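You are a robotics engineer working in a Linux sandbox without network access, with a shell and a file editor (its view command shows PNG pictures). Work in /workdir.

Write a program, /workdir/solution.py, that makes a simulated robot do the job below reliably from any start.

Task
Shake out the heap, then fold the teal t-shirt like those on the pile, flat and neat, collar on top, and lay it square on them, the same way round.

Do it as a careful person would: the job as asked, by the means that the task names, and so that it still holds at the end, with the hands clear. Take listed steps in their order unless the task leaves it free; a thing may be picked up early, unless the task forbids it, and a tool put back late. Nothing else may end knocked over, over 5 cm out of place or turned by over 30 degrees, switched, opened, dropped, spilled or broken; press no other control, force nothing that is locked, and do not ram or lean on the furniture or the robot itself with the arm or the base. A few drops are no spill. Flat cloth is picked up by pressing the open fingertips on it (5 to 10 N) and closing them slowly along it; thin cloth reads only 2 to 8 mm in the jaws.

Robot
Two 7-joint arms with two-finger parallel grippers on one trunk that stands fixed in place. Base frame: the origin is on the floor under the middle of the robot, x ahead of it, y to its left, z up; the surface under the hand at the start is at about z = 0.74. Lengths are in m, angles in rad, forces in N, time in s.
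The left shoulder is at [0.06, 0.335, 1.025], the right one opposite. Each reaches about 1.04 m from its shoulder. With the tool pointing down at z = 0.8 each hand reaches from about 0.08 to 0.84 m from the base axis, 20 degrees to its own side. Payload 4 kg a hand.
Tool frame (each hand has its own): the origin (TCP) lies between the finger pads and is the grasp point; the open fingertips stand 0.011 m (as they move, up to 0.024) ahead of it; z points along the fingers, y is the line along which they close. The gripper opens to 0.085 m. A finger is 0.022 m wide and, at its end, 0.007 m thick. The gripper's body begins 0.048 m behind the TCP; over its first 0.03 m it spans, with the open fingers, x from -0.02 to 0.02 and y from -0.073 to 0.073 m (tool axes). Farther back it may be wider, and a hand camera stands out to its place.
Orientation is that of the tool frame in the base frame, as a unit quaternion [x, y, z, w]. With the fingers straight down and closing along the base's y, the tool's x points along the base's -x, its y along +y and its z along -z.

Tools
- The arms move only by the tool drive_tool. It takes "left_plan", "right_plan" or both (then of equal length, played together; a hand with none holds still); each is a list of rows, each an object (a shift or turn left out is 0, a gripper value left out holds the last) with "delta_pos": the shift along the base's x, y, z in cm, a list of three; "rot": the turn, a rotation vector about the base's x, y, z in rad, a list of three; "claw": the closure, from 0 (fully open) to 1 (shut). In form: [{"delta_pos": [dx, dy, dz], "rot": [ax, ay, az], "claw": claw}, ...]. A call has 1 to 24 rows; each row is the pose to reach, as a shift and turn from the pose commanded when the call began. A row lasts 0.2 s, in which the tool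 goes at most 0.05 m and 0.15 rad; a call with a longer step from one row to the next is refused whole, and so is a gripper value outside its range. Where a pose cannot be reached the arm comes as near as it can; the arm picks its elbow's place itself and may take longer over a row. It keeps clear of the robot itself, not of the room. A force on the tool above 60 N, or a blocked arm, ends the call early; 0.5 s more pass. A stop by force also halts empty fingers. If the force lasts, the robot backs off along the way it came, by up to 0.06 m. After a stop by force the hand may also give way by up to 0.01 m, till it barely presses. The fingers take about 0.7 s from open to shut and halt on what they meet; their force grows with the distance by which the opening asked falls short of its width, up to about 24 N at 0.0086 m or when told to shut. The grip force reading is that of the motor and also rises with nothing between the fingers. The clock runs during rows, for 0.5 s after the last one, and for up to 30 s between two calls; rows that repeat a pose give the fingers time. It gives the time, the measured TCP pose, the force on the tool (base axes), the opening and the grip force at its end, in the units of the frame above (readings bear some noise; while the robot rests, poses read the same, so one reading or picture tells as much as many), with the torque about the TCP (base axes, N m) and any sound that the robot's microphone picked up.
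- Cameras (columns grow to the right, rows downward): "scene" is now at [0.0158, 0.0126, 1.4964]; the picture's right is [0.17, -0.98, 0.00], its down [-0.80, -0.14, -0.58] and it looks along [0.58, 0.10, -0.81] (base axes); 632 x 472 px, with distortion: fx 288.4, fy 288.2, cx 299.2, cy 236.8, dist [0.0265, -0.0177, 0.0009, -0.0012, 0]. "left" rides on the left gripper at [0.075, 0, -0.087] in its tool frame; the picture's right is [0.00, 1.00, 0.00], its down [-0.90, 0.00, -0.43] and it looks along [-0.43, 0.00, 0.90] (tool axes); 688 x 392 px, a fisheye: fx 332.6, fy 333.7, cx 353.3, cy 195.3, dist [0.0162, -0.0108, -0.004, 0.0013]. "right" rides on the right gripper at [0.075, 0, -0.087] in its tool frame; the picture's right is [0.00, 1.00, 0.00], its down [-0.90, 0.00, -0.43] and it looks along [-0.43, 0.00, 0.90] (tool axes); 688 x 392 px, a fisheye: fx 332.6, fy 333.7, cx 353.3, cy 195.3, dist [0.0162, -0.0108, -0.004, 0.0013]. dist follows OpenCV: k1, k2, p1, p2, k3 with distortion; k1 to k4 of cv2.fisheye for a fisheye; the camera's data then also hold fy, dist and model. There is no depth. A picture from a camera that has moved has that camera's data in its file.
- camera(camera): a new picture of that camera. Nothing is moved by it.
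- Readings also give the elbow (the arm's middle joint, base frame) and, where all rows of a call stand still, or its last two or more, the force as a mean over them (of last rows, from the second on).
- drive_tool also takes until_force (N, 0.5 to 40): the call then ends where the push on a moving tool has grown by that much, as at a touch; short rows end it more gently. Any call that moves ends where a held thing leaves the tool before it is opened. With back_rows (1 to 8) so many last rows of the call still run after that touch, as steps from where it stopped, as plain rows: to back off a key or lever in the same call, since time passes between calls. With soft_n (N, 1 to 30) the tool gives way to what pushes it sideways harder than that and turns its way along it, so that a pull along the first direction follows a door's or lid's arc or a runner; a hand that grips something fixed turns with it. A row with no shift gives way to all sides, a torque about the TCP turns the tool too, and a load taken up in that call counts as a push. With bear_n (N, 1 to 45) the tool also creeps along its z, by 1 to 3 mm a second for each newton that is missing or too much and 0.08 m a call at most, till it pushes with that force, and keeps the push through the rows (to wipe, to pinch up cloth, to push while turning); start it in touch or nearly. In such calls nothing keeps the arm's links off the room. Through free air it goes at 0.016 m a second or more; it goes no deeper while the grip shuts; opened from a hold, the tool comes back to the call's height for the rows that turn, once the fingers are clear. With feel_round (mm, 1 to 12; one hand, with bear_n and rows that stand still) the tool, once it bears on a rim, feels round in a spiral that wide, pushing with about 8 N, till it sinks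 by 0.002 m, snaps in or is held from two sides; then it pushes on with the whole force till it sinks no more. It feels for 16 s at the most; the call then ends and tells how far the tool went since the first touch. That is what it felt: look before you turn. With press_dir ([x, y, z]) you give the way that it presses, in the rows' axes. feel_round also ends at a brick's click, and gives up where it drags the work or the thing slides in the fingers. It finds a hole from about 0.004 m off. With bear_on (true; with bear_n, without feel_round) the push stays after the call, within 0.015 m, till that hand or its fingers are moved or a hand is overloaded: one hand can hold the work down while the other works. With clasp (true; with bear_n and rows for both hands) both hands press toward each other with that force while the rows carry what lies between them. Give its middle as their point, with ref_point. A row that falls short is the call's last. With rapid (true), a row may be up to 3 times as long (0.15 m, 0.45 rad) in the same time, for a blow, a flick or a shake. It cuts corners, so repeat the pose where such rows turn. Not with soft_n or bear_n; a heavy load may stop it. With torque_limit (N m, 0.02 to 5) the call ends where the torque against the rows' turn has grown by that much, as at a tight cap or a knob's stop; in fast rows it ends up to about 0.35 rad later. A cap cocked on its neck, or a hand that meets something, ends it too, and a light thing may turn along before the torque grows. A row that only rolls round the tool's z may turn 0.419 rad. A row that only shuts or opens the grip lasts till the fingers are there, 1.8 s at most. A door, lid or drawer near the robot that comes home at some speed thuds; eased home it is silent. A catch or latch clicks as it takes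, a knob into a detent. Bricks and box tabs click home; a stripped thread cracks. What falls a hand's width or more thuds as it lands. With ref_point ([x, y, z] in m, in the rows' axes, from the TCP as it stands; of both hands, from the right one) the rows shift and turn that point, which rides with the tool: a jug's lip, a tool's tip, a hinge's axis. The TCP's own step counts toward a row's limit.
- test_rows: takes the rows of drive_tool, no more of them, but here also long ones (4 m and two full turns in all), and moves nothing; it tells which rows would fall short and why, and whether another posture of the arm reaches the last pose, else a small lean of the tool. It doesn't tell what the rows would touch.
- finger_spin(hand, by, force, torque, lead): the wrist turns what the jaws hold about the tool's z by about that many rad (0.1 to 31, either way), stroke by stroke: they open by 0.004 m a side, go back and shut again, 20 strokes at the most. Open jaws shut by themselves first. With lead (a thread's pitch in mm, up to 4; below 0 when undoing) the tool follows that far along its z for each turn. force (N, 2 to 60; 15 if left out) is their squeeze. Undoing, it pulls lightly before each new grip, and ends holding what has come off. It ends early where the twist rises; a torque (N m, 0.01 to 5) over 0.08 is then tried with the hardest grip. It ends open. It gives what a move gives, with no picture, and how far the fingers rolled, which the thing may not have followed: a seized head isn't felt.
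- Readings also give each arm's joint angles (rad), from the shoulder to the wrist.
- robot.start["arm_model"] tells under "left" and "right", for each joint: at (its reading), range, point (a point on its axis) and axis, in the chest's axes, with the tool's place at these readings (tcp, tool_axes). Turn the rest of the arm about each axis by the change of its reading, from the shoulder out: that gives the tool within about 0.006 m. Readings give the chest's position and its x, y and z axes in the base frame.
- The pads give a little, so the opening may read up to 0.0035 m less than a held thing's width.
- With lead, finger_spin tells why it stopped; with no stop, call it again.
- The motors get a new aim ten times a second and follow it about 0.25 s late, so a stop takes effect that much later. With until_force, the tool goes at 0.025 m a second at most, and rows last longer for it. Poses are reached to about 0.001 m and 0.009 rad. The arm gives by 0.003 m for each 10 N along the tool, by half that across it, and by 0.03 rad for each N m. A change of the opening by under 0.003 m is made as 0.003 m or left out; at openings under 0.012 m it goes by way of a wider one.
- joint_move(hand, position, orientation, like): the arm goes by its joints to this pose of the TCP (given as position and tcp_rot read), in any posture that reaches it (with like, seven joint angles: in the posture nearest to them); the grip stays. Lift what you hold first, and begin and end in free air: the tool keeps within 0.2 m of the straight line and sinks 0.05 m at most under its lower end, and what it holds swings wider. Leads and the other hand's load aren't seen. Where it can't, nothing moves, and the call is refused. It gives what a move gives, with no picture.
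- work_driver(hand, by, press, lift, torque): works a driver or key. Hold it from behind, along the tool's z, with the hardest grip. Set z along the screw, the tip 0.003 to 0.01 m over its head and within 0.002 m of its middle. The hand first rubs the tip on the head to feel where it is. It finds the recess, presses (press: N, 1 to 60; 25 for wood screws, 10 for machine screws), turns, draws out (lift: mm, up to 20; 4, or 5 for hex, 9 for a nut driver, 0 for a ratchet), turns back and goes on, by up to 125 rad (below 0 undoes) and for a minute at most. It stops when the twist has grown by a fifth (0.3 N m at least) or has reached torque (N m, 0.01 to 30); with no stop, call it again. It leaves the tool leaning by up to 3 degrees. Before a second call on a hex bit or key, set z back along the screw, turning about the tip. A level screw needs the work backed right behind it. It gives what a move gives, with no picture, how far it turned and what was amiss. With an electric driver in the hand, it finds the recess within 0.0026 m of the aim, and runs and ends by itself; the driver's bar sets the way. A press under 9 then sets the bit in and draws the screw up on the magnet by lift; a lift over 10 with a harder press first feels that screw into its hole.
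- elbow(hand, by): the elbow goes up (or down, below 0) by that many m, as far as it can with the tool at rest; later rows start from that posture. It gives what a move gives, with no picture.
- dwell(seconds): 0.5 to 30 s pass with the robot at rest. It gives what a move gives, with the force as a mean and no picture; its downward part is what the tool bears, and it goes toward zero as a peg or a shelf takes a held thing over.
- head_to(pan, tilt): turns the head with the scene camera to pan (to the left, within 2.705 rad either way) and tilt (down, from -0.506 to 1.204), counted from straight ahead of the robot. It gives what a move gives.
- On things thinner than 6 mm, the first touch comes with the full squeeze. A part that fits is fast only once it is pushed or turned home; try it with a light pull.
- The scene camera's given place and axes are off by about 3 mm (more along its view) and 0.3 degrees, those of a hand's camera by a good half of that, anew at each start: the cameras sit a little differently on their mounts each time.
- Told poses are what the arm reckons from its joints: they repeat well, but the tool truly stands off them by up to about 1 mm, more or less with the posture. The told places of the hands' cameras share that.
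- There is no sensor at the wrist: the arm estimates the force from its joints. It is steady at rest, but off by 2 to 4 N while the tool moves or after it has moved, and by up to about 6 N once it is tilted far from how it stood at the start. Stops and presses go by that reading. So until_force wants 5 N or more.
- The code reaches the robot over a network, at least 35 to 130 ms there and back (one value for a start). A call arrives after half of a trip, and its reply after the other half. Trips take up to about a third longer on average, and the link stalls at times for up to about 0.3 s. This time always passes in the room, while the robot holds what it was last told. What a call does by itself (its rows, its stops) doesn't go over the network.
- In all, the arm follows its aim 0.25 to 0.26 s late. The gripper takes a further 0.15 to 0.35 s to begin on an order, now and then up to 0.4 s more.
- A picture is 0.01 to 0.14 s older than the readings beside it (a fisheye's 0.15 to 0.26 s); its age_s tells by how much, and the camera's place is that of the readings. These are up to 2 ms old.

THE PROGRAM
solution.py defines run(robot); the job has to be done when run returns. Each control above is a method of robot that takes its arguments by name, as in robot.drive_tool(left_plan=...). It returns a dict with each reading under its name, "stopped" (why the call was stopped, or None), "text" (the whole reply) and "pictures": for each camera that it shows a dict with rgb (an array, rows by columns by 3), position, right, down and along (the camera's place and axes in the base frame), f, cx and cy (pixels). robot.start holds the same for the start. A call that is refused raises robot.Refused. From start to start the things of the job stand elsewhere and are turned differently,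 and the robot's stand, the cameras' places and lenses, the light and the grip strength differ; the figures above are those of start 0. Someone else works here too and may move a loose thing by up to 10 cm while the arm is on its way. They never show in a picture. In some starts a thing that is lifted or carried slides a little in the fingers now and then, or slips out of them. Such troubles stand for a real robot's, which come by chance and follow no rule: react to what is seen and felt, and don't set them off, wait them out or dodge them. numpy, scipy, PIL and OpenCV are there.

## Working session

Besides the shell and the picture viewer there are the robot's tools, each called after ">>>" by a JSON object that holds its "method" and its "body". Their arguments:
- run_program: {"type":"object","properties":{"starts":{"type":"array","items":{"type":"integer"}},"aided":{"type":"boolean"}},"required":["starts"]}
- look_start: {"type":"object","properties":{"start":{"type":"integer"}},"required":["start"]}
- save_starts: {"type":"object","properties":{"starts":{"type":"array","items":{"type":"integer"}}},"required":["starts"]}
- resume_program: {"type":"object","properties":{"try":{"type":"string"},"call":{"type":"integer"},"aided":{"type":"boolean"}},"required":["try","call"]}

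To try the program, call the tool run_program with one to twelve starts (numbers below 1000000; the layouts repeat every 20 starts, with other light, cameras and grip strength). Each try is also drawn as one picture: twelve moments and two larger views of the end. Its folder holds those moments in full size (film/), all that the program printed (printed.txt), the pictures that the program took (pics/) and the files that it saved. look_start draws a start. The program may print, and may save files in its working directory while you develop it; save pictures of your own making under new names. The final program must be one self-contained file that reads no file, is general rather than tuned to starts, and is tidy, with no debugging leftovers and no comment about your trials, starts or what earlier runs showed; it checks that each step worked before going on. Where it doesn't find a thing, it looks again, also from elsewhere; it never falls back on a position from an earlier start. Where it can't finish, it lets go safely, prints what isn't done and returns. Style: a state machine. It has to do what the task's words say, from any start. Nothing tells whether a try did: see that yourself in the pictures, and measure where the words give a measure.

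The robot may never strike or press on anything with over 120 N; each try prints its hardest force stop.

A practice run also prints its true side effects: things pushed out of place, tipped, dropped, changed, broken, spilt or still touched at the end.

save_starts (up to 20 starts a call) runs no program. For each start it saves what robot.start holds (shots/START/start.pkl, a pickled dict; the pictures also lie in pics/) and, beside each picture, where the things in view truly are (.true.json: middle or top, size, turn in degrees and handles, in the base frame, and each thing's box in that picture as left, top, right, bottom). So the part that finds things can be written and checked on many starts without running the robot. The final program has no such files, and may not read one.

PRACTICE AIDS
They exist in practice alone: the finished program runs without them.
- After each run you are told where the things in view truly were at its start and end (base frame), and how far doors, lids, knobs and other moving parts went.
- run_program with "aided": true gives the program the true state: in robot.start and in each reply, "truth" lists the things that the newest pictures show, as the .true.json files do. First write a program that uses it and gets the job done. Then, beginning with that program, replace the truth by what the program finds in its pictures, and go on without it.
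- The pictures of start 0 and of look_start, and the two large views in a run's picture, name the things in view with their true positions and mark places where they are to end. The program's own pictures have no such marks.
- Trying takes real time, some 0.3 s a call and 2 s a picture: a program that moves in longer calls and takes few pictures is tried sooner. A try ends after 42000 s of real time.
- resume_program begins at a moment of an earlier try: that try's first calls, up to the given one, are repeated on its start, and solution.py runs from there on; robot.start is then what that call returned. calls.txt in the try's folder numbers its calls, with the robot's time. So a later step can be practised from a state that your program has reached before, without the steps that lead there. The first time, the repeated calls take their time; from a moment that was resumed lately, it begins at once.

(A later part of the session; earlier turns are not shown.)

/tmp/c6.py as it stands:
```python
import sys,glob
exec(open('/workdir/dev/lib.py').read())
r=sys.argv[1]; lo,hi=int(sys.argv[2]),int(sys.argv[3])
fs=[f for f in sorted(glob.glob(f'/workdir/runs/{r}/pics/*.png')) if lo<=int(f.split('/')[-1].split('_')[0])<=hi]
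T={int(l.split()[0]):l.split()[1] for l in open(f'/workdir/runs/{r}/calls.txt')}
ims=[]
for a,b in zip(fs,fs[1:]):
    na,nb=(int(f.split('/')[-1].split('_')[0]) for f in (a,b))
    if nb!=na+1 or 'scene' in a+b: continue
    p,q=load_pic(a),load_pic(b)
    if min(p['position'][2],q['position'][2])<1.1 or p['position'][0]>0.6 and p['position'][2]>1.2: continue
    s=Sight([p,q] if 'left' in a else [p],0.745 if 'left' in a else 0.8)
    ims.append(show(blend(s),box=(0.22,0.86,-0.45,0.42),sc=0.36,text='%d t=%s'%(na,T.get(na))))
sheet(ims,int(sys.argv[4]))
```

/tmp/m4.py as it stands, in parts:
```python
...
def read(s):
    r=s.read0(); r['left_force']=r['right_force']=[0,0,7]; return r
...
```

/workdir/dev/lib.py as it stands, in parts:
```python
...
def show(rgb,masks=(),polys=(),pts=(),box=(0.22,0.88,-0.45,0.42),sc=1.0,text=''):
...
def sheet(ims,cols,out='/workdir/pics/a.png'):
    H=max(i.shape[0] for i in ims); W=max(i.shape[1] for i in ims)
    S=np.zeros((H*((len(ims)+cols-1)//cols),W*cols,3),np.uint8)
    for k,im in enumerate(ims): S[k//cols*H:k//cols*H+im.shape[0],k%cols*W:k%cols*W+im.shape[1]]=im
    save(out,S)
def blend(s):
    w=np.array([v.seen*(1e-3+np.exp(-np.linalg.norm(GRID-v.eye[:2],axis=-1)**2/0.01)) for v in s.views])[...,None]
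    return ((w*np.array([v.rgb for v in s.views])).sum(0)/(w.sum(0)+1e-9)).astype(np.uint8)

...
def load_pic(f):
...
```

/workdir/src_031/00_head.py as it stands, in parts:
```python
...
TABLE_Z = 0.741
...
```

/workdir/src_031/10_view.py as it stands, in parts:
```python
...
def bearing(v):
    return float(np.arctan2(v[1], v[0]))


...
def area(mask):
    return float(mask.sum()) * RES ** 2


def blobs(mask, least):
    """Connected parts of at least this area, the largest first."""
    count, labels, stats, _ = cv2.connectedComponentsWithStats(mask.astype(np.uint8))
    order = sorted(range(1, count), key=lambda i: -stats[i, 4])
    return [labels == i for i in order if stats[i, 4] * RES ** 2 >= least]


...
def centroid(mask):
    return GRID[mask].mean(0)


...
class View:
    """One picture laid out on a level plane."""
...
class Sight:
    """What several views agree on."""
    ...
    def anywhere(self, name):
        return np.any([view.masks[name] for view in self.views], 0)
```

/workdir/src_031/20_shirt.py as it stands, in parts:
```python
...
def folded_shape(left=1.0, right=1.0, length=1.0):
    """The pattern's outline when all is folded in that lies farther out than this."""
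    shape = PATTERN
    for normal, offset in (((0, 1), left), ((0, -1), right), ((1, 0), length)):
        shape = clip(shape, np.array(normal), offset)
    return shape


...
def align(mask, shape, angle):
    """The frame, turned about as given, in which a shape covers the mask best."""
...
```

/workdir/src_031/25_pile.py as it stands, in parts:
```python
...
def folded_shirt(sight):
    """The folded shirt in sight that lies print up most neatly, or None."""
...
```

View /workdir/pics/a.png

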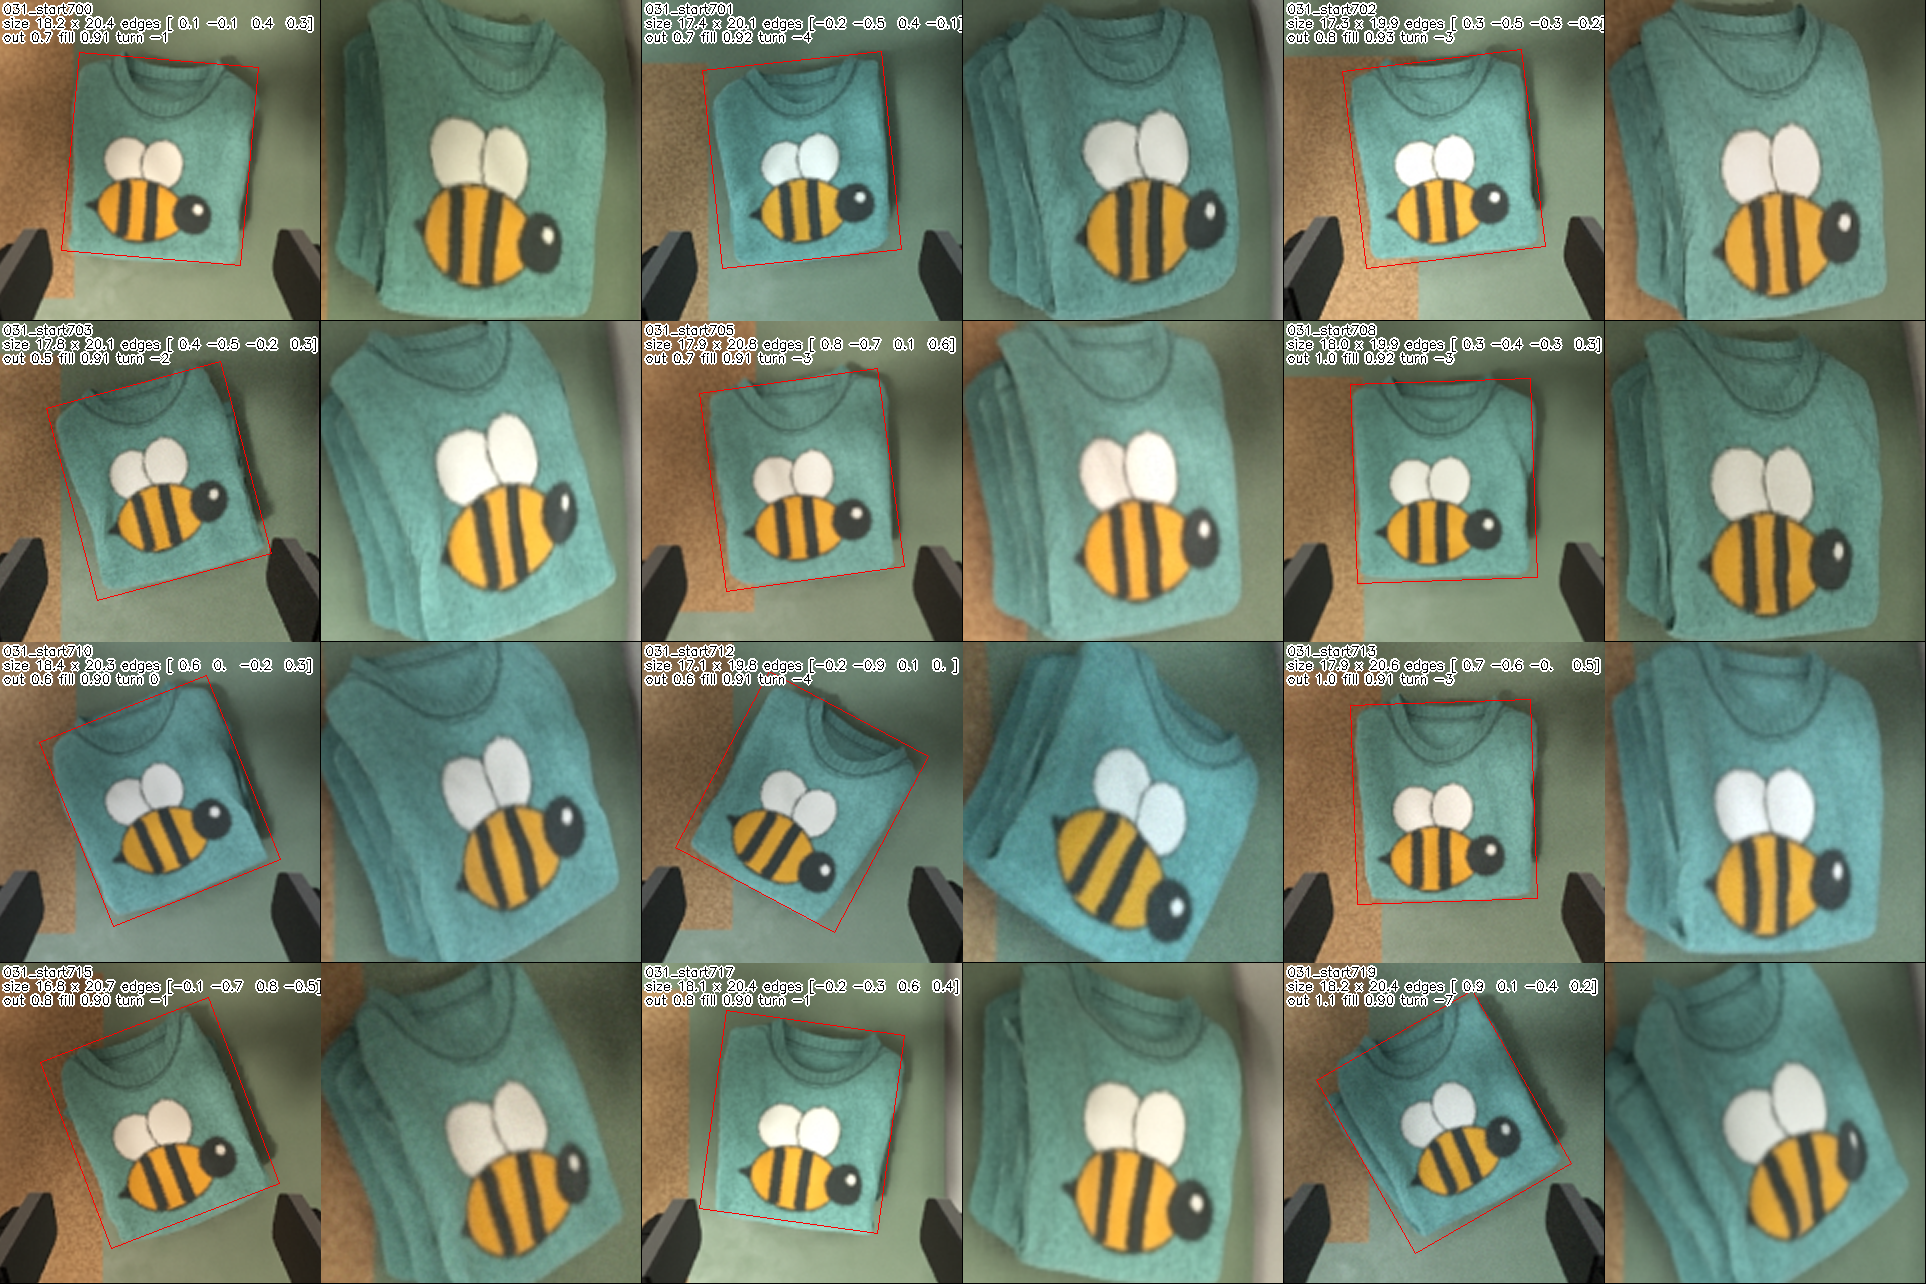

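>>> {"method": "run_program", "body": {"starts": [804,806,807,809,811,814,816,818,23459,51232,77770,90017], "aided": false}}

```text
start 804: the program ran to its end; ended at 235 s after 130 calls; force stops 0; side effects: none; picture: runs/032_start804/film.png
truly, at the start (base frame, m): teal t-shirt middle [0.545, 0.019, 0.774], its own corners (two of the hem, then the upper outer ends) [[0.449, -0.012, 0.743], [0.541, -0.016, 0.741], [0.614, -0.053, 0.744], [0.511, 0.115, 0.741]], the middle of its top edge [0.64, 0.06, 0.751], 23% lying open; pot saucer middle [0.567, 0.37, 0.749], turned -90.0 degrees; folded teal t-shirt middle [0.728, -0.306, 0.77], turned -87.0 degrees; can pot middle [0.567, 0.47, 0.767], turned -90.0 degrees; folded teal t-shirt middle [0.734, -0.301, 0.75], turned -90.0 degrees; coir block middle [0.567, 0.555, 0.772], turned -90.0 degrees; bee pick middle [0.567, 0.625, 0.794], turned -90.0 degrees; tea towel middle [0.74, 0.455, 0.767], its own corners [[0.644, 0.533, 0.755], [0.723, 0.523, 0.766], [0.829, 0.35, 0.755], [0.7, 0.516, 0.791]], 19% lying open
truly, at the end (base frame, m): teal t-shirt middle [0.725, -0.311, 0.793], its own corners (two of the hem, then the upper outer ends) [[0.814, -0.26, 0.788], [0.813, -0.355, 0.788], [0.728, -0.356, 0.789], [0.761, -0.356, 0.802]], the middle of its top edge [0.823, -0.3, 0.782], 28% lying open; folded teal t-shirt middle [0.728, -0.306, 0.77], turned -87.0 degrees; folded teal t-shirt middle [0.734, -0.301, 0.75], turned -90.0 degrees

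start 806: the program ran to its end; ended at 233 s after 123 calls; force stops 0; side effects: none; picture: runs/032_start806/film.png
truly, at the start (base frame, m): teal t-shirt middle [0.545, 0.019, 0.774], its own corners (two of the hem, then the upper outer ends) [[0.449, -0.012, 0.743], [0.541, -0.016, 0.741], [0.614, -0.053, 0.744], [0.511, 0.115, 0.741]], the middle of its top edge [0.64, 0.06, 0.751], 23% lying open; pot saucer middle [0.567, 0.37, 0.749], turned -90.0 degrees; can pot middle [0.567, 0.47, 0.767], turned -90.0 degrees; coir block middle [0.567, 0.555, 0.772], turned -90.0 degrees; folded teal t-shirt middle [0.668, -0.225, 0.77], turned -62.0 degrees; tea towel middle [0.74, 0.455, 0.767], its own corners [[0.644, 0.533, 0.755], [0.723, 0.523, 0.766], [0.829, 0.35, 0.755], [0.7, 0.516, 0.791]], 19% lying open; folded teal t-shirt middle [0.669, -0.217, 0.75], turned -64.0 degrees; bee pick middle [0.567, 0.625, 0.794], turned -90.0 degrees
truly, at the end (base frame, m): teal t-shirt middle [0.674, -0.225, 0.794], its own corners (two of the hem, then the upper outer ends) [[0.727, -0.15, 0.788], [0.756, -0.235, 0.787], [0.689, -0.232, 0.785], [0.734, -0.231, 0.8]], the middle of its top edge [0.757, -0.171, 0.773], 29% lying open; folded teal t-shirt middle [0.668, -0.225, 0.77], turned -62.0 degrees; folded teal t-shirt middle [0.669, -0.217, 0.75], turned -64.0 degrees

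start 807: the program ran to its end; ended at 363 s after 177 calls; force stops 0; side effects: none; picture: runs/032_start807/film.png
truly, at the start (base frame, m): teal t-shirt middle [0.545, 0.019, 0.774], its own corners (two of the hem, then the upper outer ends) [[0.449, -0.012, 0.743], [0.541, -0.016, 0.741], [0.614, -0.053, 0.744], [0.511, 0.115, 0.741]], the middle of its top edge [0.64, 0.06, 0.751], 23% lying open; folded teal t-shirt middle [0.736, -0.321, 0.77], turned -76.0 degrees; folded teal t-shirt middle [0.74, -0.311, 0.75], turned -79.0 degrees; pot saucer middle [0.567, 0.37, 0.749], turned -90.0 degrees
truly, at the end (base frame, m): teal t-shirt middle [0.732, -0.324, 0.792], its own corners (two of the hem, then the upper outer ends) [[0.804, -0.225, 0.794], [0.833, -0.373, 0.791], [0.787, -0.349, 0.787], [0.778, -0.342, 0.799]], the middle of its top edge [0.822, -0.293, 0.782], 29% lying open; folded teal t-shirt middle [0.736, -0.321, 0.77], turned -76.0 degrees; folded teal t-shirt middle [0.74, -0.311, 0.75], turned -79.0 degrees

start 809: the program ran to its end; ended at 232 s after 129 calls; force stops 0; side effects: none; picture: runs/032_start809/film.png
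truly, at the start (base frame, m): teal t-shirt middle [0.549, 0.041, 0.774], its own corners (two of the hem, then the upper outer ends) [[0.645, 0.072, 0.743], [0.553, 0.076, 0.741], [0.48, 0.113, 0.744], [0.583, -0.054, 0.741]], the middle of its top edge [0.454, 0.001, 0.751], 23% lying open; pot saucer middle [0.567, 0.37, 0.749], turned -90.0 degrees; can pot middle [0.567, 0.47, 0.767], turned -90.0 degrees; folded teal t-shirt middle [0.68, -0.242, 0.77], turned -107.0 degrees; folded teal t-shirt middle [0.684, -0.239, 0.75], turned -110.0 degrees; tea towel middle [0.741, 0.455, 0.767], its own corners [[0.645, 0.532, 0.755], [0.723, 0.523, 0.766], [0.829, 0.349, 0.755], [0.7, 0.516, 0.791]], 19% lying open; coir block middle [0.567, 0.555, 0.772], turned -90.0 degrees; gift tray middle [0.737, 0.48, 0.752], turned -90.0 degrees
truly, at the end (base frame, m): teal t-shirt middle [0.67, -0.242, 0.792], its own corners (two of the hem, then the upper outer ends) [[0.763, -0.231, 0.787], [0.725, -0.324, 0.783], [0.705, -0.22, 0.788], [0.684, -0.292, 0.799]], the middle of its top edge [0.772, -0.271, 0.782], 28% lying open; folded teal t-shirt middle [0.68, -0.242, 0.77], turned -107.0 degrees; folded teal t-shirt middle [0.684, -0.239, 0.75], turned -110.0 degrees

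start 811: the program ran to its end; ended at 229 s after 128 calls; force stops 0; side effects: none; picture: runs/032_start811/film.png
truly, at the start (base frame, m): teal t-shirt middle [0.549, 0.041, 0.774], its own corners (two of the hem, then the upper outer ends) [[0.645, 0.073, 0.743], [0.553, 0.076, 0.741], [0.48, 0.113, 0.744], [0.583, -0.054, 0.741]], the middle of its top edge [0.454, 0.001, 0.751], 23% lying open; folded teal t-shirt middle [0.671, -0.222, 0.77], turned -105.0 degrees; folded teal t-shirt middle [0.675, -0.219, 0.75], turned -107.0 degrees; pot saucer middle [0.567, 0.37, 0.749], turned -90.0 degrees; can pot middle [0.567, 0.47, 0.767], turned -90.0 degrees; coir block middle [0.567, 0.555, 0.772], turned -90.0 degrees; bee pick middle [0.567, 0.625, 0.794], turned -90.0 degrees; tea towel middle [0.74, 0.455, 0.767], its own corners [[0.644, 0.533, 0.755], [0.723, 0.523, 0.766], [0.829, 0.35, 0.755], [0.7, 0.516, 0.791]], 19% lying open
truly, at the end (base frame, m): teal t-shirt middle [0.664, -0.225, 0.793], its own corners (two of the hem, then the upper outer ends) [[0.756, -0.208, 0.788], [0.738, -0.275, 0.789], [0.709, -0.204, 0.789], [0.687, -0.282, 0.798]], the middle of its top edge [0.76, -0.253, 0.782], 28% lying open; folded teal t-shirt middle [0.671, -0.222, 0.77], turned -105.0 degrees; folded teal t-shirt middle [0.675, -0.219, 0.75], turned -107.0 degrees

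start 814: the program ran to its end; ended at 245 s after 132 calls; force stops 0; side effects: none; picture: runs/032_start814/film.png
truly, at the start (base frame, m): teal t-shirt middle [0.549, 0.041, 0.774], its own corners (two of the hem, then the upper outer ends) [[0.645, 0.073, 0.743], [0.553, 0.076, 0.741], [0.48, 0.113, 0.744], [0.583, -0.054, 0.741]], the middle of its top edge [0.454, 0.001, 0.751], 23% lying open; pot saucer middle [0.567, 0.37, 0.749], turned -90.0 degrees; can pot middle [0.567, 0.47, 0.767], turned -90.0 degrees; coir block middle [0.567, 0.555, 0.772], turned -90.0 degrees; tea towel middle [0.74, 0.455, 0.767], its own corners [[0.644, 0.533, 0.755], [0.723, 0.523, 0.766], [0.829, 0.35, 0.755], [0.7, 0.516, 0.791]], 19% lying open; bee pick middle [0.567, 0.625, 0.794], turned -90.0 degrees; gift tray middle [0.737, 0.48, 0.752], turned -90.0 degrees; folded teal t-shirt middle [0.687, -0.296, 0.77], turned -110.0 degrees
truly, at the end (base frame, m): teal t-shirt middle [0.682, -0.293, 0.792], its own corners (two of the hem, then the upper outer ends) [[0.777, -0.284, 0.787], [0.744, -0.364, 0.789], [0.72, -0.277, 0.786], [0.734, -0.333, 0.789]], the middle of its top edge [0.775, -0.336, 0.782], 30% lying open; folded teal t-shirt middle [0.687, -0.296, 0.77], turned -110.0 degrees; folded teal t-shirt middle [0.69, -0.293, 0.75], turned -113.0 degrees

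start 816: the program ran to its end; ended at 235 s after 132 calls; force stops 0; side effects: none; picture: runs/032_start816/film.png
truly, at the start (base frame, m): teal t-shirt middle [0.545, 0.019, 0.774], its own corners (two of the hem, then the upper outer ends) [[0.449, -0.012, 0.743], [0.541, -0.016, 0.741], [0.614, -0.053, 0.744], [0.511, 0.114, 0.741]], the middle of its top edge [0.64, 0.059, 0.751], 23% lying open; folded teal t-shirt middle [0.642, -0.279, 0.77], turned -59.0 degrees; folded teal t-shirt middle [0.642, -0.273, 0.75], turned -62.0 degrees; pot saucer middle [0.567, 0.37, 0.749], turned -90.0 degrees; can pot middle [0.567, 0.47, 0.767], turned -90.0 degrees; tea towel middle [0.741, 0.455, 0.767], its own corners [[0.645, 0.532, 0.755], [0.723, 0.523, 0.766], [0.829, 0.349, 0.755], [0.7, 0.516, 0.791]], 19% lying open; coir block middle [0.567, 0.555, 0.772], turned -90.0 degrees
truly, at the end (base frame, m): teal t-shirt middle [0.638, -0.286, 0.793], its own corners (two of the hem, then the upper outer ends) [[0.696, -0.222, 0.785], [0.724, -0.295, 0.79], [0.657, -0.306, 0.788], [0.665, -0.289, 0.804]], the middle of its top edge [0.716, -0.219, 0.782], 29% lying open; folded teal t-shirt middle [0.642, -0.279, 0.77], turned -59.0 degrees; folded teal t-shirt middle [0.642, -0.273, 0.75], turned -62.0 degrees

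start 818: the program ran to its end; ended at 237 s after 127 calls; force stops 0; side effects: none; picture: runs/032_start818/film.png
truly, at the start (base frame, m): teal t-shirt middle [0.545, 0.019, 0.774], its own corners (two of the hem, then the upper outer ends) [[0.449, -0.012, 0.743], [0.541, -0.016, 0.741], [0.614, -0.053, 0.744], [0.511, 0.115, 0.741]], the middle of its top edge [0.64, 0.06, 0.751], 23% lying open; pot saucer middle [0.567, 0.37, 0.749], turned -90.0 degrees; can pot middle [0.567, 0.47, 0.767], turned -90.0 degrees; folded teal t-shirt middle [0.625, -0.271, 0.77], turned -120.0 degrees; folded teal t-shirt middle [0.626, -0.267, 0.75], turned -123.0 degrees; coir block middle [0.567, 0.555, 0.772], turned -90.0 degrees; tea towel middle [0.74, 0.455, 0.767], its own corners [[0.644, 0.533, 0.755], [0.723, 0.523, 0.766], [0.829, 0.35, 0.755], [0.7, 0.516, 0.791]], 19% lying open
truly, at the end (base frame, m): teal t-shirt middle [0.617, -0.267, 0.793], its own corners (two of the hem, then the upper outer ends) [[0.716, -0.273, 0.786], [0.666, -0.344, 0.793], [0.648, -0.256, 0.788], [0.651, -0.269, 0.798]], the middle of its top edge [0.696, -0.326, 0.784], 29% lying open; folded teal t-shirt middle [0.625, -0.271, 0.77], turned -120.0 degrees; folded teal t-shirt middle [0.626, -0.267, 0.75], turned -123.0 degrees

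start 23459: the program ran to its end; ended at 246 s after 136 calls; force stops 0; side effects: none; picture: runs/032_start23459/film.png
truly, at the start (base frame, m): teal t-shirt middle [0.545, 0.019, 0.774], its own corners (two of the hem, then the upper outer ends) [[0.449, -0.012, 0.743], [0.541, -0.016, 0.741], [0.614, -0.053, 0.744], [0.511, 0.115, 0.741]], the middle of its top edge [0.64, 0.06, 0.751], 23% lying open; folded teal t-shirt middle [0.598, -0.277, 0.77], turned -60.0 degrees; folded teal t-shirt middle [0.598, -0.27, 0.75], turned -63.0 degrees; pot saucer middle [0.567, 0.37, 0.749], turned -90.0 degrees
truly, at the end (base frame, m): teal t-shirt middle [0.583, -0.285, 0.793], its own corners (two of the hem, then the upper outer ends) [[0.64, -0.211, 0.791], [0.692, -0.287, 0.789], [0.561, -0.242, 0.79], [0.629, -0.309, 0.794]], the middle of its top edge [0.67, -0.238, 0.783], 28% lying open; folded teal t-shirt middle [0.598, -0.277, 0.77], turned -60.0 degrees; folded teal t-shirt middle [0.598, -0.27, 0.75], turned -63.0 degrees

start 51232: the program ran to its end; ended at 254 s after 142 calls; force stops 0; side effects: none; picture: runs/032_start51232/film.png
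truly, at the start (base frame, m): teal t-shirt middle [0.549, 0.041, 0.774], its own corners (two of the hem, then the upper outer ends) [[0.645, 0.073, 0.743], [0.553, 0.076, 0.741], [0.48, 0.113, 0.744], [0.583, -0.054, 0.741]], the middle of its top edge [0.454, 0.001, 0.751], 23% lying open; folded teal t-shirt middle [0.605, -0.268, 0.77], turned -118.0 degrees; folded teal t-shirt middle [0.607, -0.265, 0.75], turned -121.0 degrees; pot saucer middle [0.567, 0.37, 0.749], turned -90.0 degrees
truly, at the end (base frame, m): teal t-shirt middle [0.6, -0.265, 0.792], its own corners (two of the hem, then the upper outer ends) [[0.694, -0.262, 0.79], [0.657, -0.354, 0.788], [0.643, -0.234, 0.791], [0.637, -0.306, 0.797]], the middle of its top edge [0.686, -0.32, 0.782], 29% lying open; folded teal t-shirt middle [0.605, -0.268, 0.77], turned -118.0 degrees; folded teal t-shirt middle [0.607, -0.265, 0.75], turned -121.0 degrees

start 77770: the program ran to its end; ended at 312 s after 161 calls; force stops 0; side effects: none; picture: runs/032_start77770/film.png
truly, at the start (base frame, m): teal t-shirt middle [0.549, 0.041, 0.774], its own corners (two of the hem, then the upper outer ends) [[0.645, 0.072, 0.743], [0.553, 0.076, 0.741], [0.48, 0.113, 0.744], [0.583, -0.054, 0.741]], the middle of its top edge [0.454, 0.001, 0.751], 23% lying open; folded teal t-shirt middle [0.608, -0.286, 0.77], turned -68.0 degrees; folded teal t-shirt middle [0.61, -0.276, 0.75], turned -71.0 degrees; pot saucer middle [0.567, 0.37, 0.749], turned -90.0 degrees; can pot middle [0.567, 0.47, 0.767], turned -90.0 degrees
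truly, at the end (base frame, m): teal t-shirt middle [0.599, -0.295, 0.794], its own corners (two of the hem, then the upper outer ends) [[0.67, -0.235, 0.788], [0.679, -0.302, 0.795], [0.622, -0.291, 0.789], [0.631, -0.319, 0.796]], the middle of its top edge [0.685, -0.245, 0.783], 27% lying open; folded teal t-shirt middle [0.608, -0.286, 0.77], turned -68.0 degrees; folded teal t-shirt middle [0.61, -0.276, 0.75], turned -71.0 degrees

start 90017: the program ran to its end; ended at 233 s after 130 calls; force stops 0; side effects: none; picture: runs/032_start90017/film.png
truly, at the start (base frame, m): teal t-shirt middle [0.549, 0.041, 0.774], its own corners (two of the hem, then the upper outer ends) [[0.645, 0.073, 0.743], [0.553, 0.076, 0.741], [0.48, 0.113, 0.744], [0.583, -0.054, 0.741]], the middle of its top edge [0.454, 0.001, 0.751], 23% lying open; folded teal t-shirt middle [0.694, -0.324, 0.77], turned -98.0 degrees; pot saucer middle [0.567, 0.37, 0.749], turned -90.0 degrees; folded teal t-shirt middle [0.699, -0.32, 0.75], turned -101.0 degrees
truly, at the end (base frame, m): teal t-shirt middle [0.684, -0.325, 0.791], its own corners (two of the hem, then the upper outer ends) [[0.78, -0.308, 0.787], [0.766, -0.387, 0.788], [0.719, -0.291, 0.789], [0.714, -0.37, 0.794]], the middle of its top edge [0.786, -0.334, 0.783], 29% lying open; folded teal t-shirt middle [0.694, -0.324, 0.77], turned -98.0 degrees; folded teal t-shirt middle [0.699, -0.32, 0.75], turned -101.0 degrees
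```

```bash
cd /workdir; cmp solution.py solution_031.py && echo same; cmp solution.py runs/032_start804/solution.py && echo "same as run"; cat runs/032_*/printed.txt; python dev/judge.py $(cd runs; ls -d 032_*)
```

```text
same
same as run
032_start23459 size 17.1 x 19.9 edges [-0.9 -0.5  0.9 -0.4] out 0.9 fill 0.92 turn -1
032_start51232 size 18.9 x 19.8 edges [-0.   1.3 -0.1 -0.4] out 0.9 fill 0.87 turn 2
032_start77770 size 16.8 x 19.9 edges [-0.3 -1.1  0.3 -0.1] out 1.3 fill 0.90 turn 0
032_start804 size 18.0 x 20.1 edges [ 0.5 -0.2 -0.3  0.2] out 0.7 fill 0.91 turn -1
032_start806 size 18.0 x 20.0 edges [ 0.9 -0.1 -0.9  0.1] out 1.1 fill 0.87 turn 2
032_start807 size 19.0 x 19.2 edges [-0.7  0.4 -0.   0.6] out 0.8 fill 0.88 turn -1
032_start809 size 17.3 x 20.6 edges [ 0.2 -0.8  0.6  0.1] out 0.8 fill 0.91 turn -0
032_start811 size 17.4 x 19.9 edges [-0.  -0.9  0.   0.3] out 0.8 fill 0.91 turn -1
032_start814 size 19.2 x 20.3 edges [0.3 1.  0.1 0.2] out 0.7 fill 0.87 turn -4
032_start816 size 18.1 x 19.7 edges [-0.3 -0.3  0.   0.5] out 0.8 fill 0.90 turn 1
032_start818 size 17.8 x 20.6 edges [ 0.  -0.4  0.7  0.2] out 1.1 fill 0.89 turn -6
032_start90017 size 17.9 x 20.0 edges [-0.1  0.1  0.2 -0.1] out 0.9 fill 0.90 turn 0
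```

View /workdir/pics/a.png

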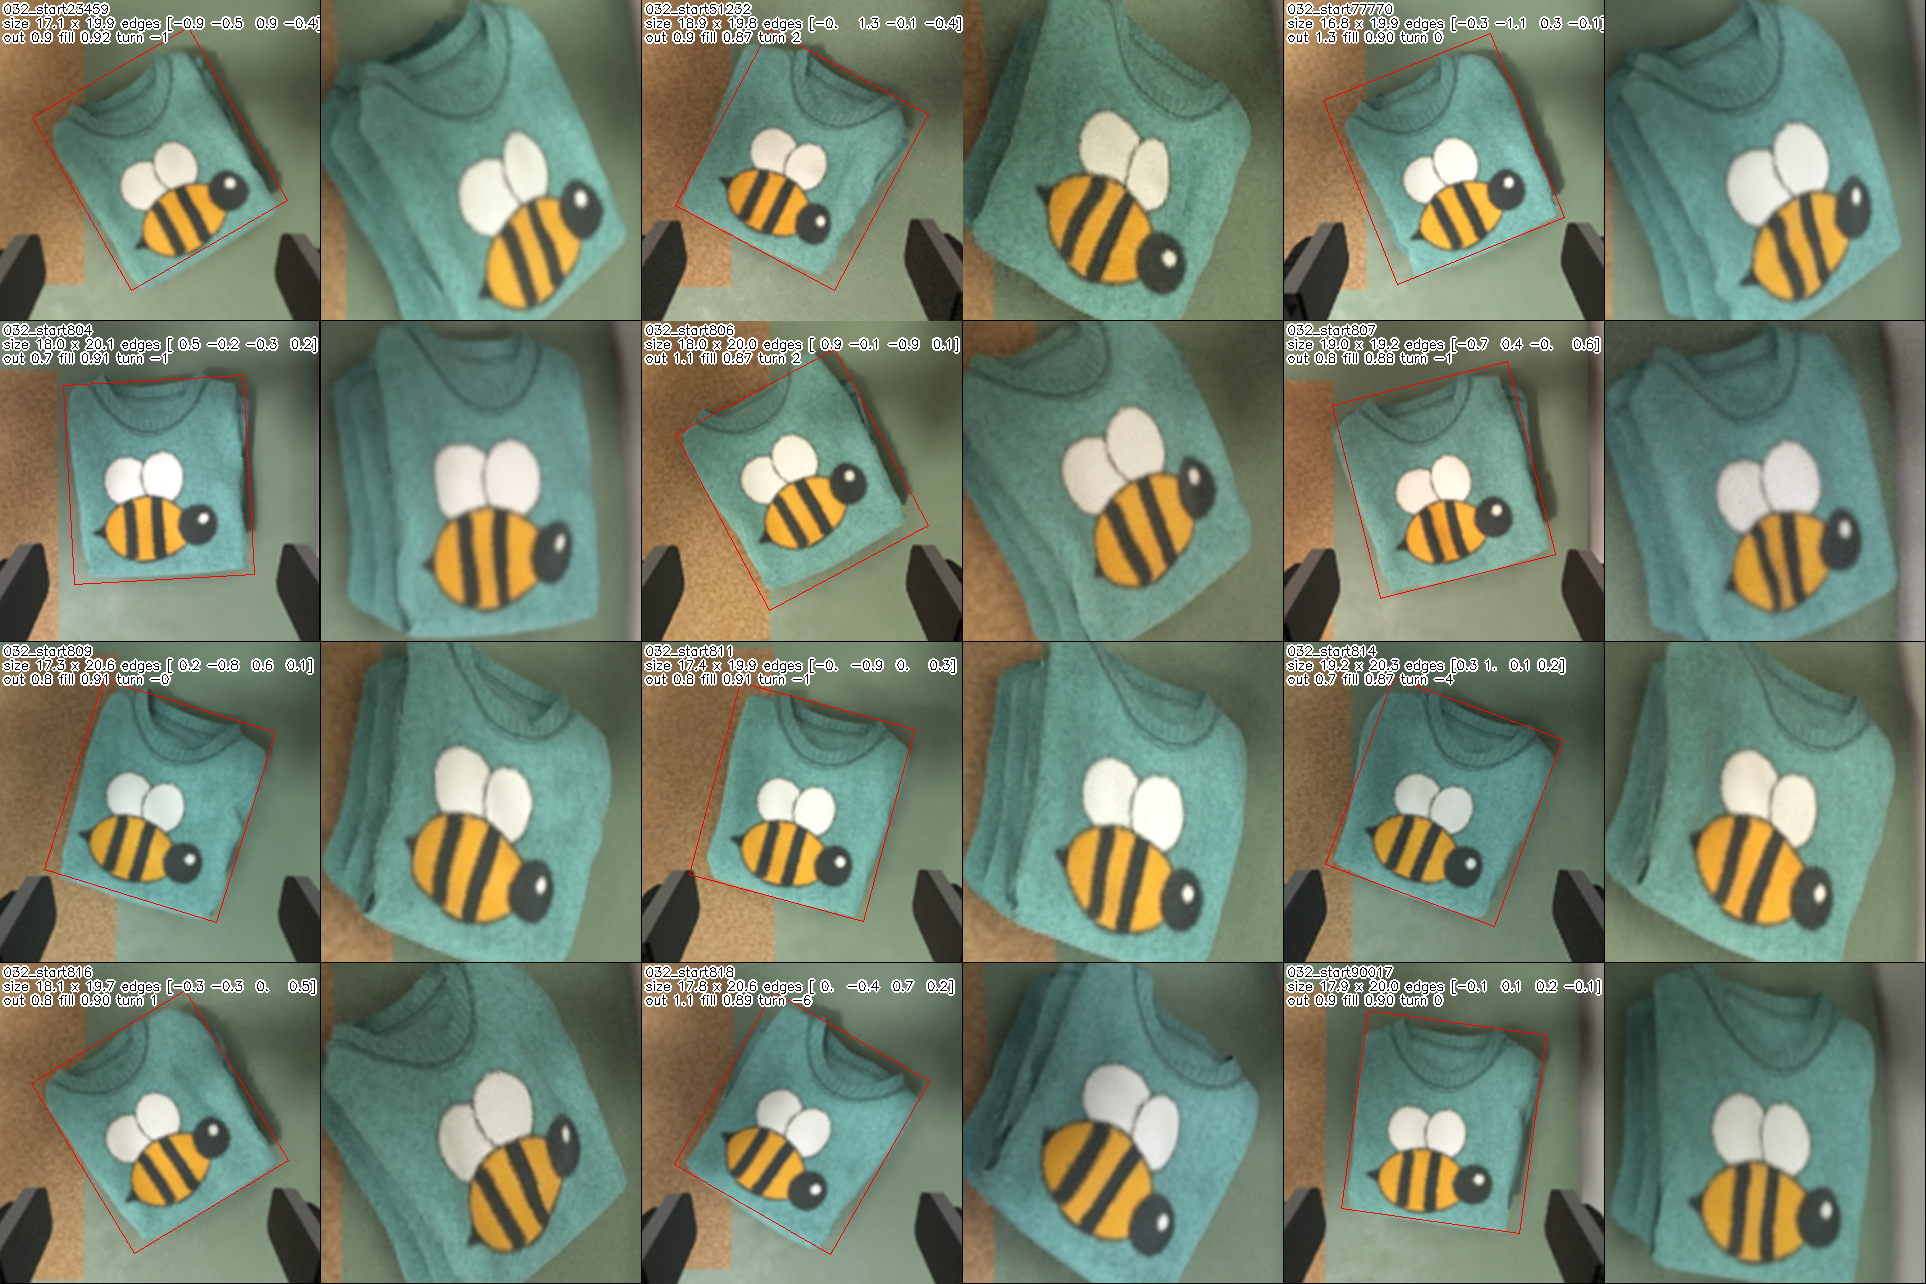

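```bash
cd /workdir; python /tmp/c6.py 032_start807 0 200 5; cp pics/a.png pics/b.png; python /tmp/c6.py 032_start77770 0 200 5; cp pics/a.png pics/c.png; python /tmp/c6.py 032_start51232 0 200 5; cp pics/a.png pics/d.png; head -30 runs/032_start807/calls.txt | cut -c1-200; for d in runs/031_* runs/032_*; do echo -n "$d pictures: "; ls $d/pics/*.png | wc -l; done
```

```text
1 8.2 s joint_move
2 17.2 s joint_move
3 18.8 s drive_tool
4 18.8 s camera
5 18.9 s camera
6 20.9 s drive_tool
7 21.0 s camera
8 21.1 s camera
9 22.6 s drive_tool
10 24.7 s drive_tool
11 24.8 s camera
12 24.8 s camera
13 27.7 s drive_tool
14 27.8 s camera
15 27.8 s camera
16 30.3 s drive_tool
17 30.4 s camera
18 30.4 s camera
19 34.3 s drive_tool
20 34.4 s camera
21 35.3 s drive_tool
22 36.5 s drive_tool
23 39.4 s drive_tool
24 40.2 s drive_tool
25 43.7 s drive_tool
26 50.5 s drive_tool
27 52.0 s drive_tool
28 58.7 s drive_tool
29 62.5 s drive_tool
30 65.9 s drive_tool
runs/031_start700 pictures: 34
runs/031_start701 pictures: 34
runs/031_start702 pictures: 34
runs/031_start703 pictures: 34
runs/031_start705 pictures: 34
runs/031_start708 pictures: 34
runs/031_start710 pictures: 34
runs/031_start712 pictures: 34
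runs/031_start713 pictures: 34
runs/031_start715 pictures: 34
runs/031_start717 pictures: 34
runs/031_start719 pictures: 34
runs/032_start23459 pictures: 34
runs/032_start51232 pictures: 41
runs/032_start77770 pictures: 40
runs/032_start804 pictures: 34
runs/032_start806 pictures: 34
runs/032_start807 pictures: 43
runs/032_start809 pictures: 34
runs/032_start811 pictures: 34
runs/032_start814 pictures: 34
runs/032_start816 pictures: 34
runs/032_start818 pictures: 34
runs/032_start90017 pictures: 34
```

View /workdir/pics/b.png

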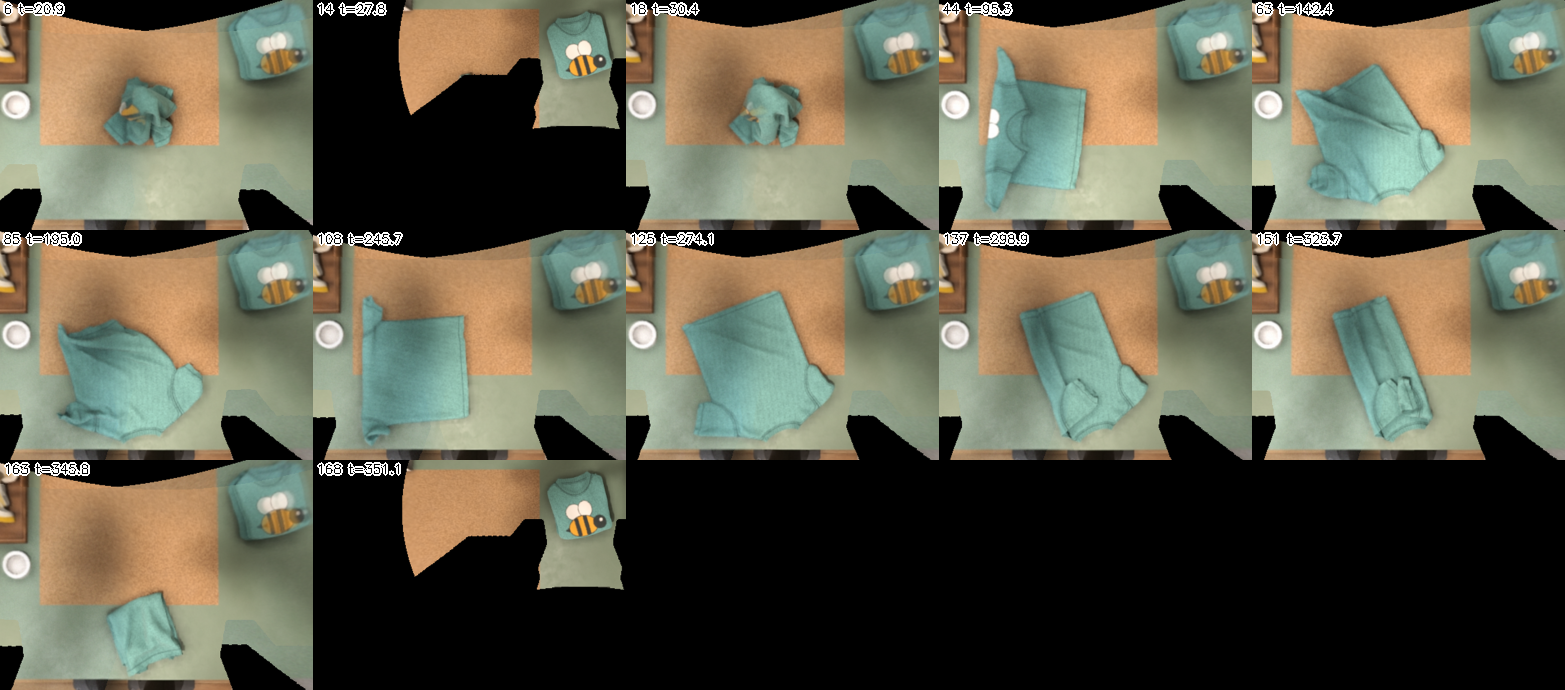

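View /workdir/pics/c.png

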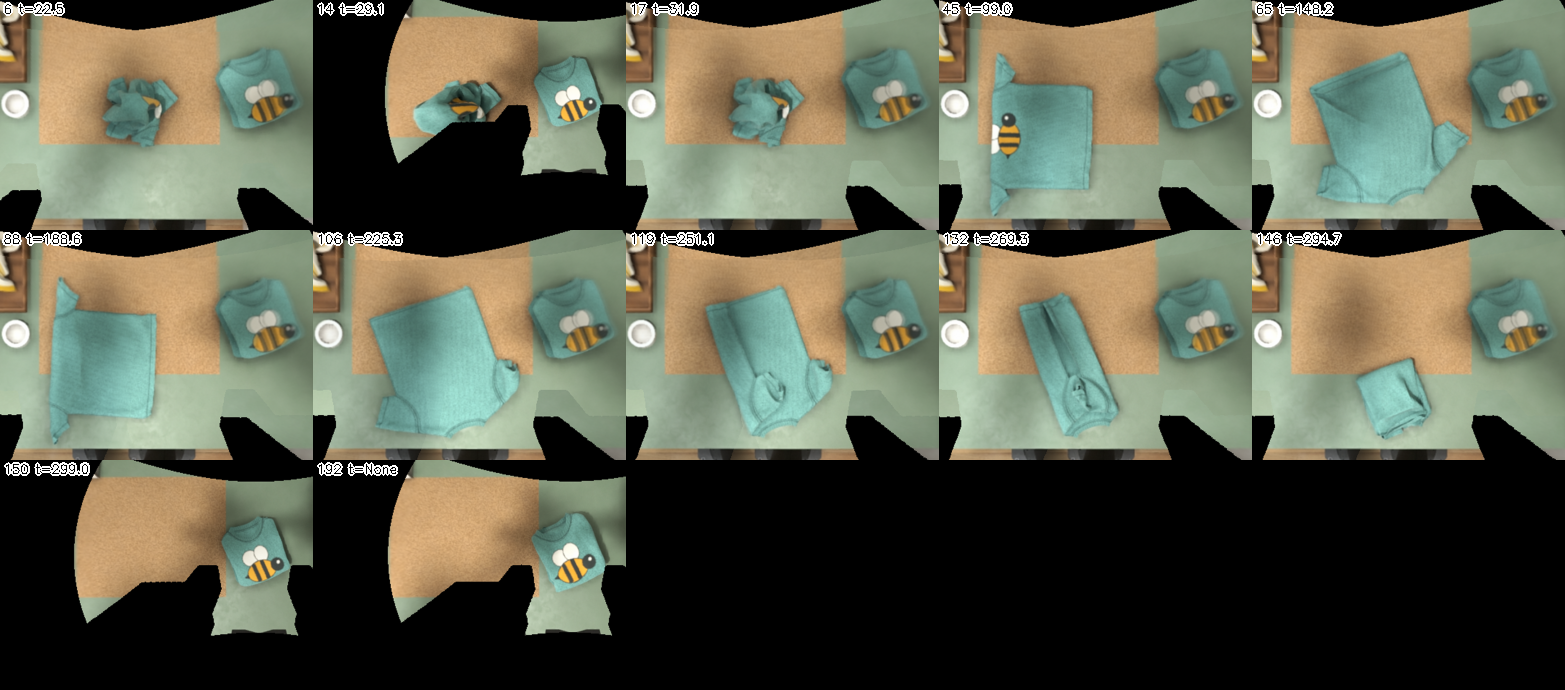

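View /workdir/pics/d.png

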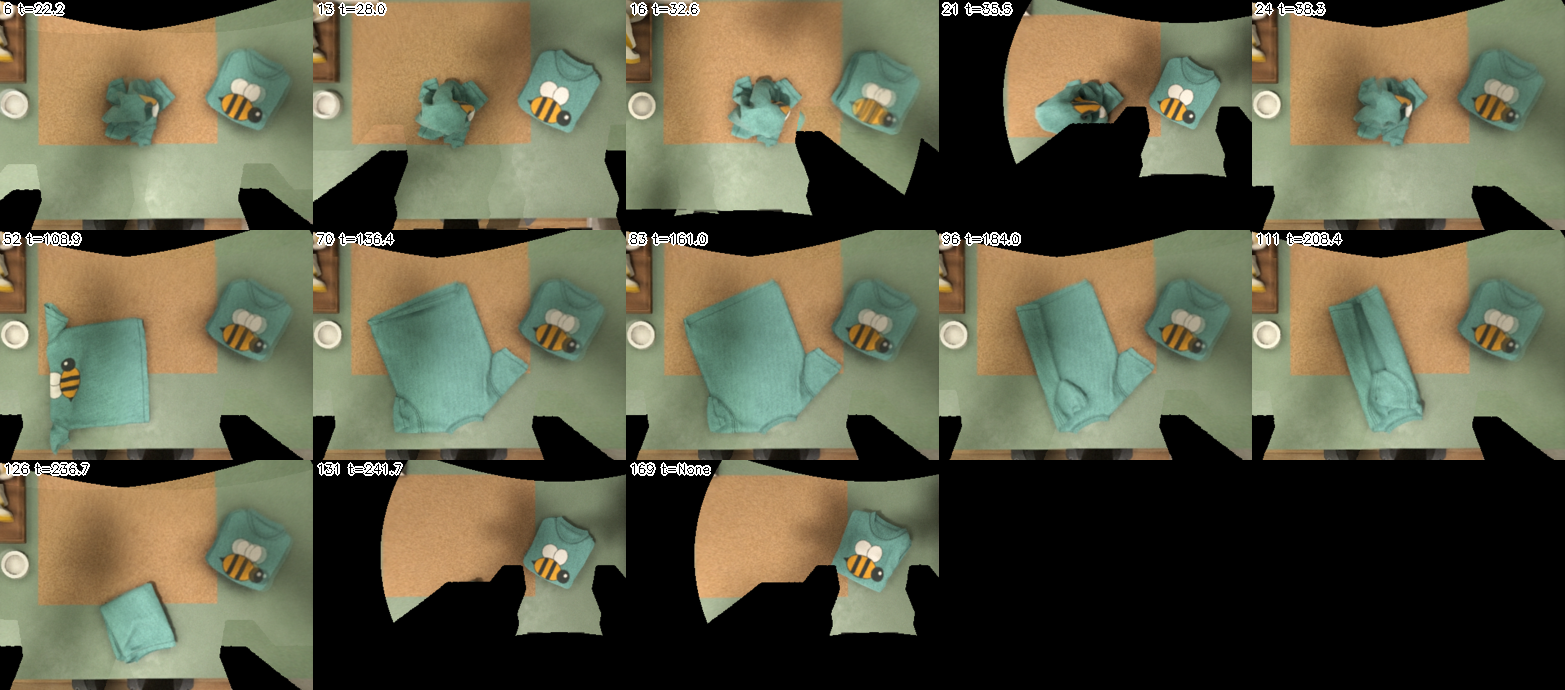

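```bash
cd /workdir; ls runs/032_start51232/pics | grep png | head -20 | tr '\n' ' '; cat > /tmp/t15.py <<'E'
import sys,glob
exec(open('/workdir/dev/lib.py').read())
r=sys.argv[1]
fs=[f for f in sorted(glob.glob(f'/workdir/runs/{r}/pics/*.png')) if not f.split('/')[-1].startswith('000')][:8]
P=[load_pic(f) for f in fs]
for f,p in zip(fs,P): print(f[-14:],p['position'],p['table'])
ims=[]
for k in (0,2,4):
    s=Sight(P[k:k+4],TABLE_Z+0.035)
    print(k,folded_shirt(s))
    for part in blobs(s.cloth,0.02):
        body,wings=s.anywhere('orange')&part,s.anywhere('white')&part
        fr=align(part, folded_shape(0.083, 0.083, 0.188), bearing(centroid(body) - centroid(wings))) if body.any() and wings.any() else None
        print('   ',centroid(part),area(part),area(body),area(wings),fr)
    ims.append(show(blend(s),masks=[s.cloth,s.anywhere('white'),s.anywhere('orange')],box=(0.42,0.8,-0.45,-0.07)))
for p in P[:6]:
    v=View(p,TABLE_Z+0.035); ims.append(show(v.rgb,masks=[v.cloth,v.masks['white'],v.masks['orange']],box=(0.42,0.8,-0.45,-0.07)))
sheet(ims,3)
E
python /tmp/t15.py 032_start51232
```

```text
000_left.png 000_right.png 000_scene.png 006_left.png 007_right.png 009_left.png 010_right.png 013_left.png 014_right.png 016_left.png 017_right.png 021_right.png 022_left.png 024_left.png 025_right.png 028_left.png 029_right.png 033_left.png 052_left.png 053_right.png s/006_left.png [0.44  0.161 1.242] [ 0.097 -0.25   4.997]
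/007_right.png [ 0.44  -0.1    1.243] [ 0.068 -0.193  5.159]
s/009_left.png [0.66 0.13 1.24] [ 0.1   -0.26   4.934]
/010_right.png [ 0.66  -0.131  1.241] [ 0.066 -0.194  5.043]
s/013_left.png [0.55  0.01  1.241] [ 0.095 -0.252  4.963]
/014_right.png [ 0.549 -0.249  1.242] [ 0.067 -0.196  5.063]
s/016_left.png [0.6   0.349 1.242] [ 0.097 -0.253  5.011]
/017_right.png [0.601 0.088 1.242] [ 0.068 -0.198  5.024]
0 None
    [ 0.606 -0.257] 0.025944 0.002 0.00346 Frame(origin=array([ 0.688, -0.3  ]), angle=np.float64(2.670960357390749), match=np.float64(0.8403534609720177))
2 Pile(frame=Frame(origin=array([ 0.689, -0.304]), angle=np.float64(2.6743332716673773), match=np.float64(0.8615886188500297)), width=0.16547015496690273, length=0.18173565737574657, top=0.776)
    [ 0.606 -0.261] 0.026208 0.001808 0.003544 Frame(origin=array([ 0.689, -0.304]), angle=np.float64(2.6743332716673773), match=np.float64(0.8615886188500297))
4 Pile(frame=Frame(origin=array([ 0.688, -0.297]), angle=np.float64(2.7166714601387216), match=np.float64(0.8828402366863906)), width=0.16174427117364806, length=0.18216369696612575, top=0.776)
    [ 0.601 -0.257] 0.026879999999999998 0.003248 0.0036079999999999997 Frame(origin=array([ 0.687, -0.298]), angle=np.float64(2.7166714601387216), match=np.float64(0.8828402366863906))
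```

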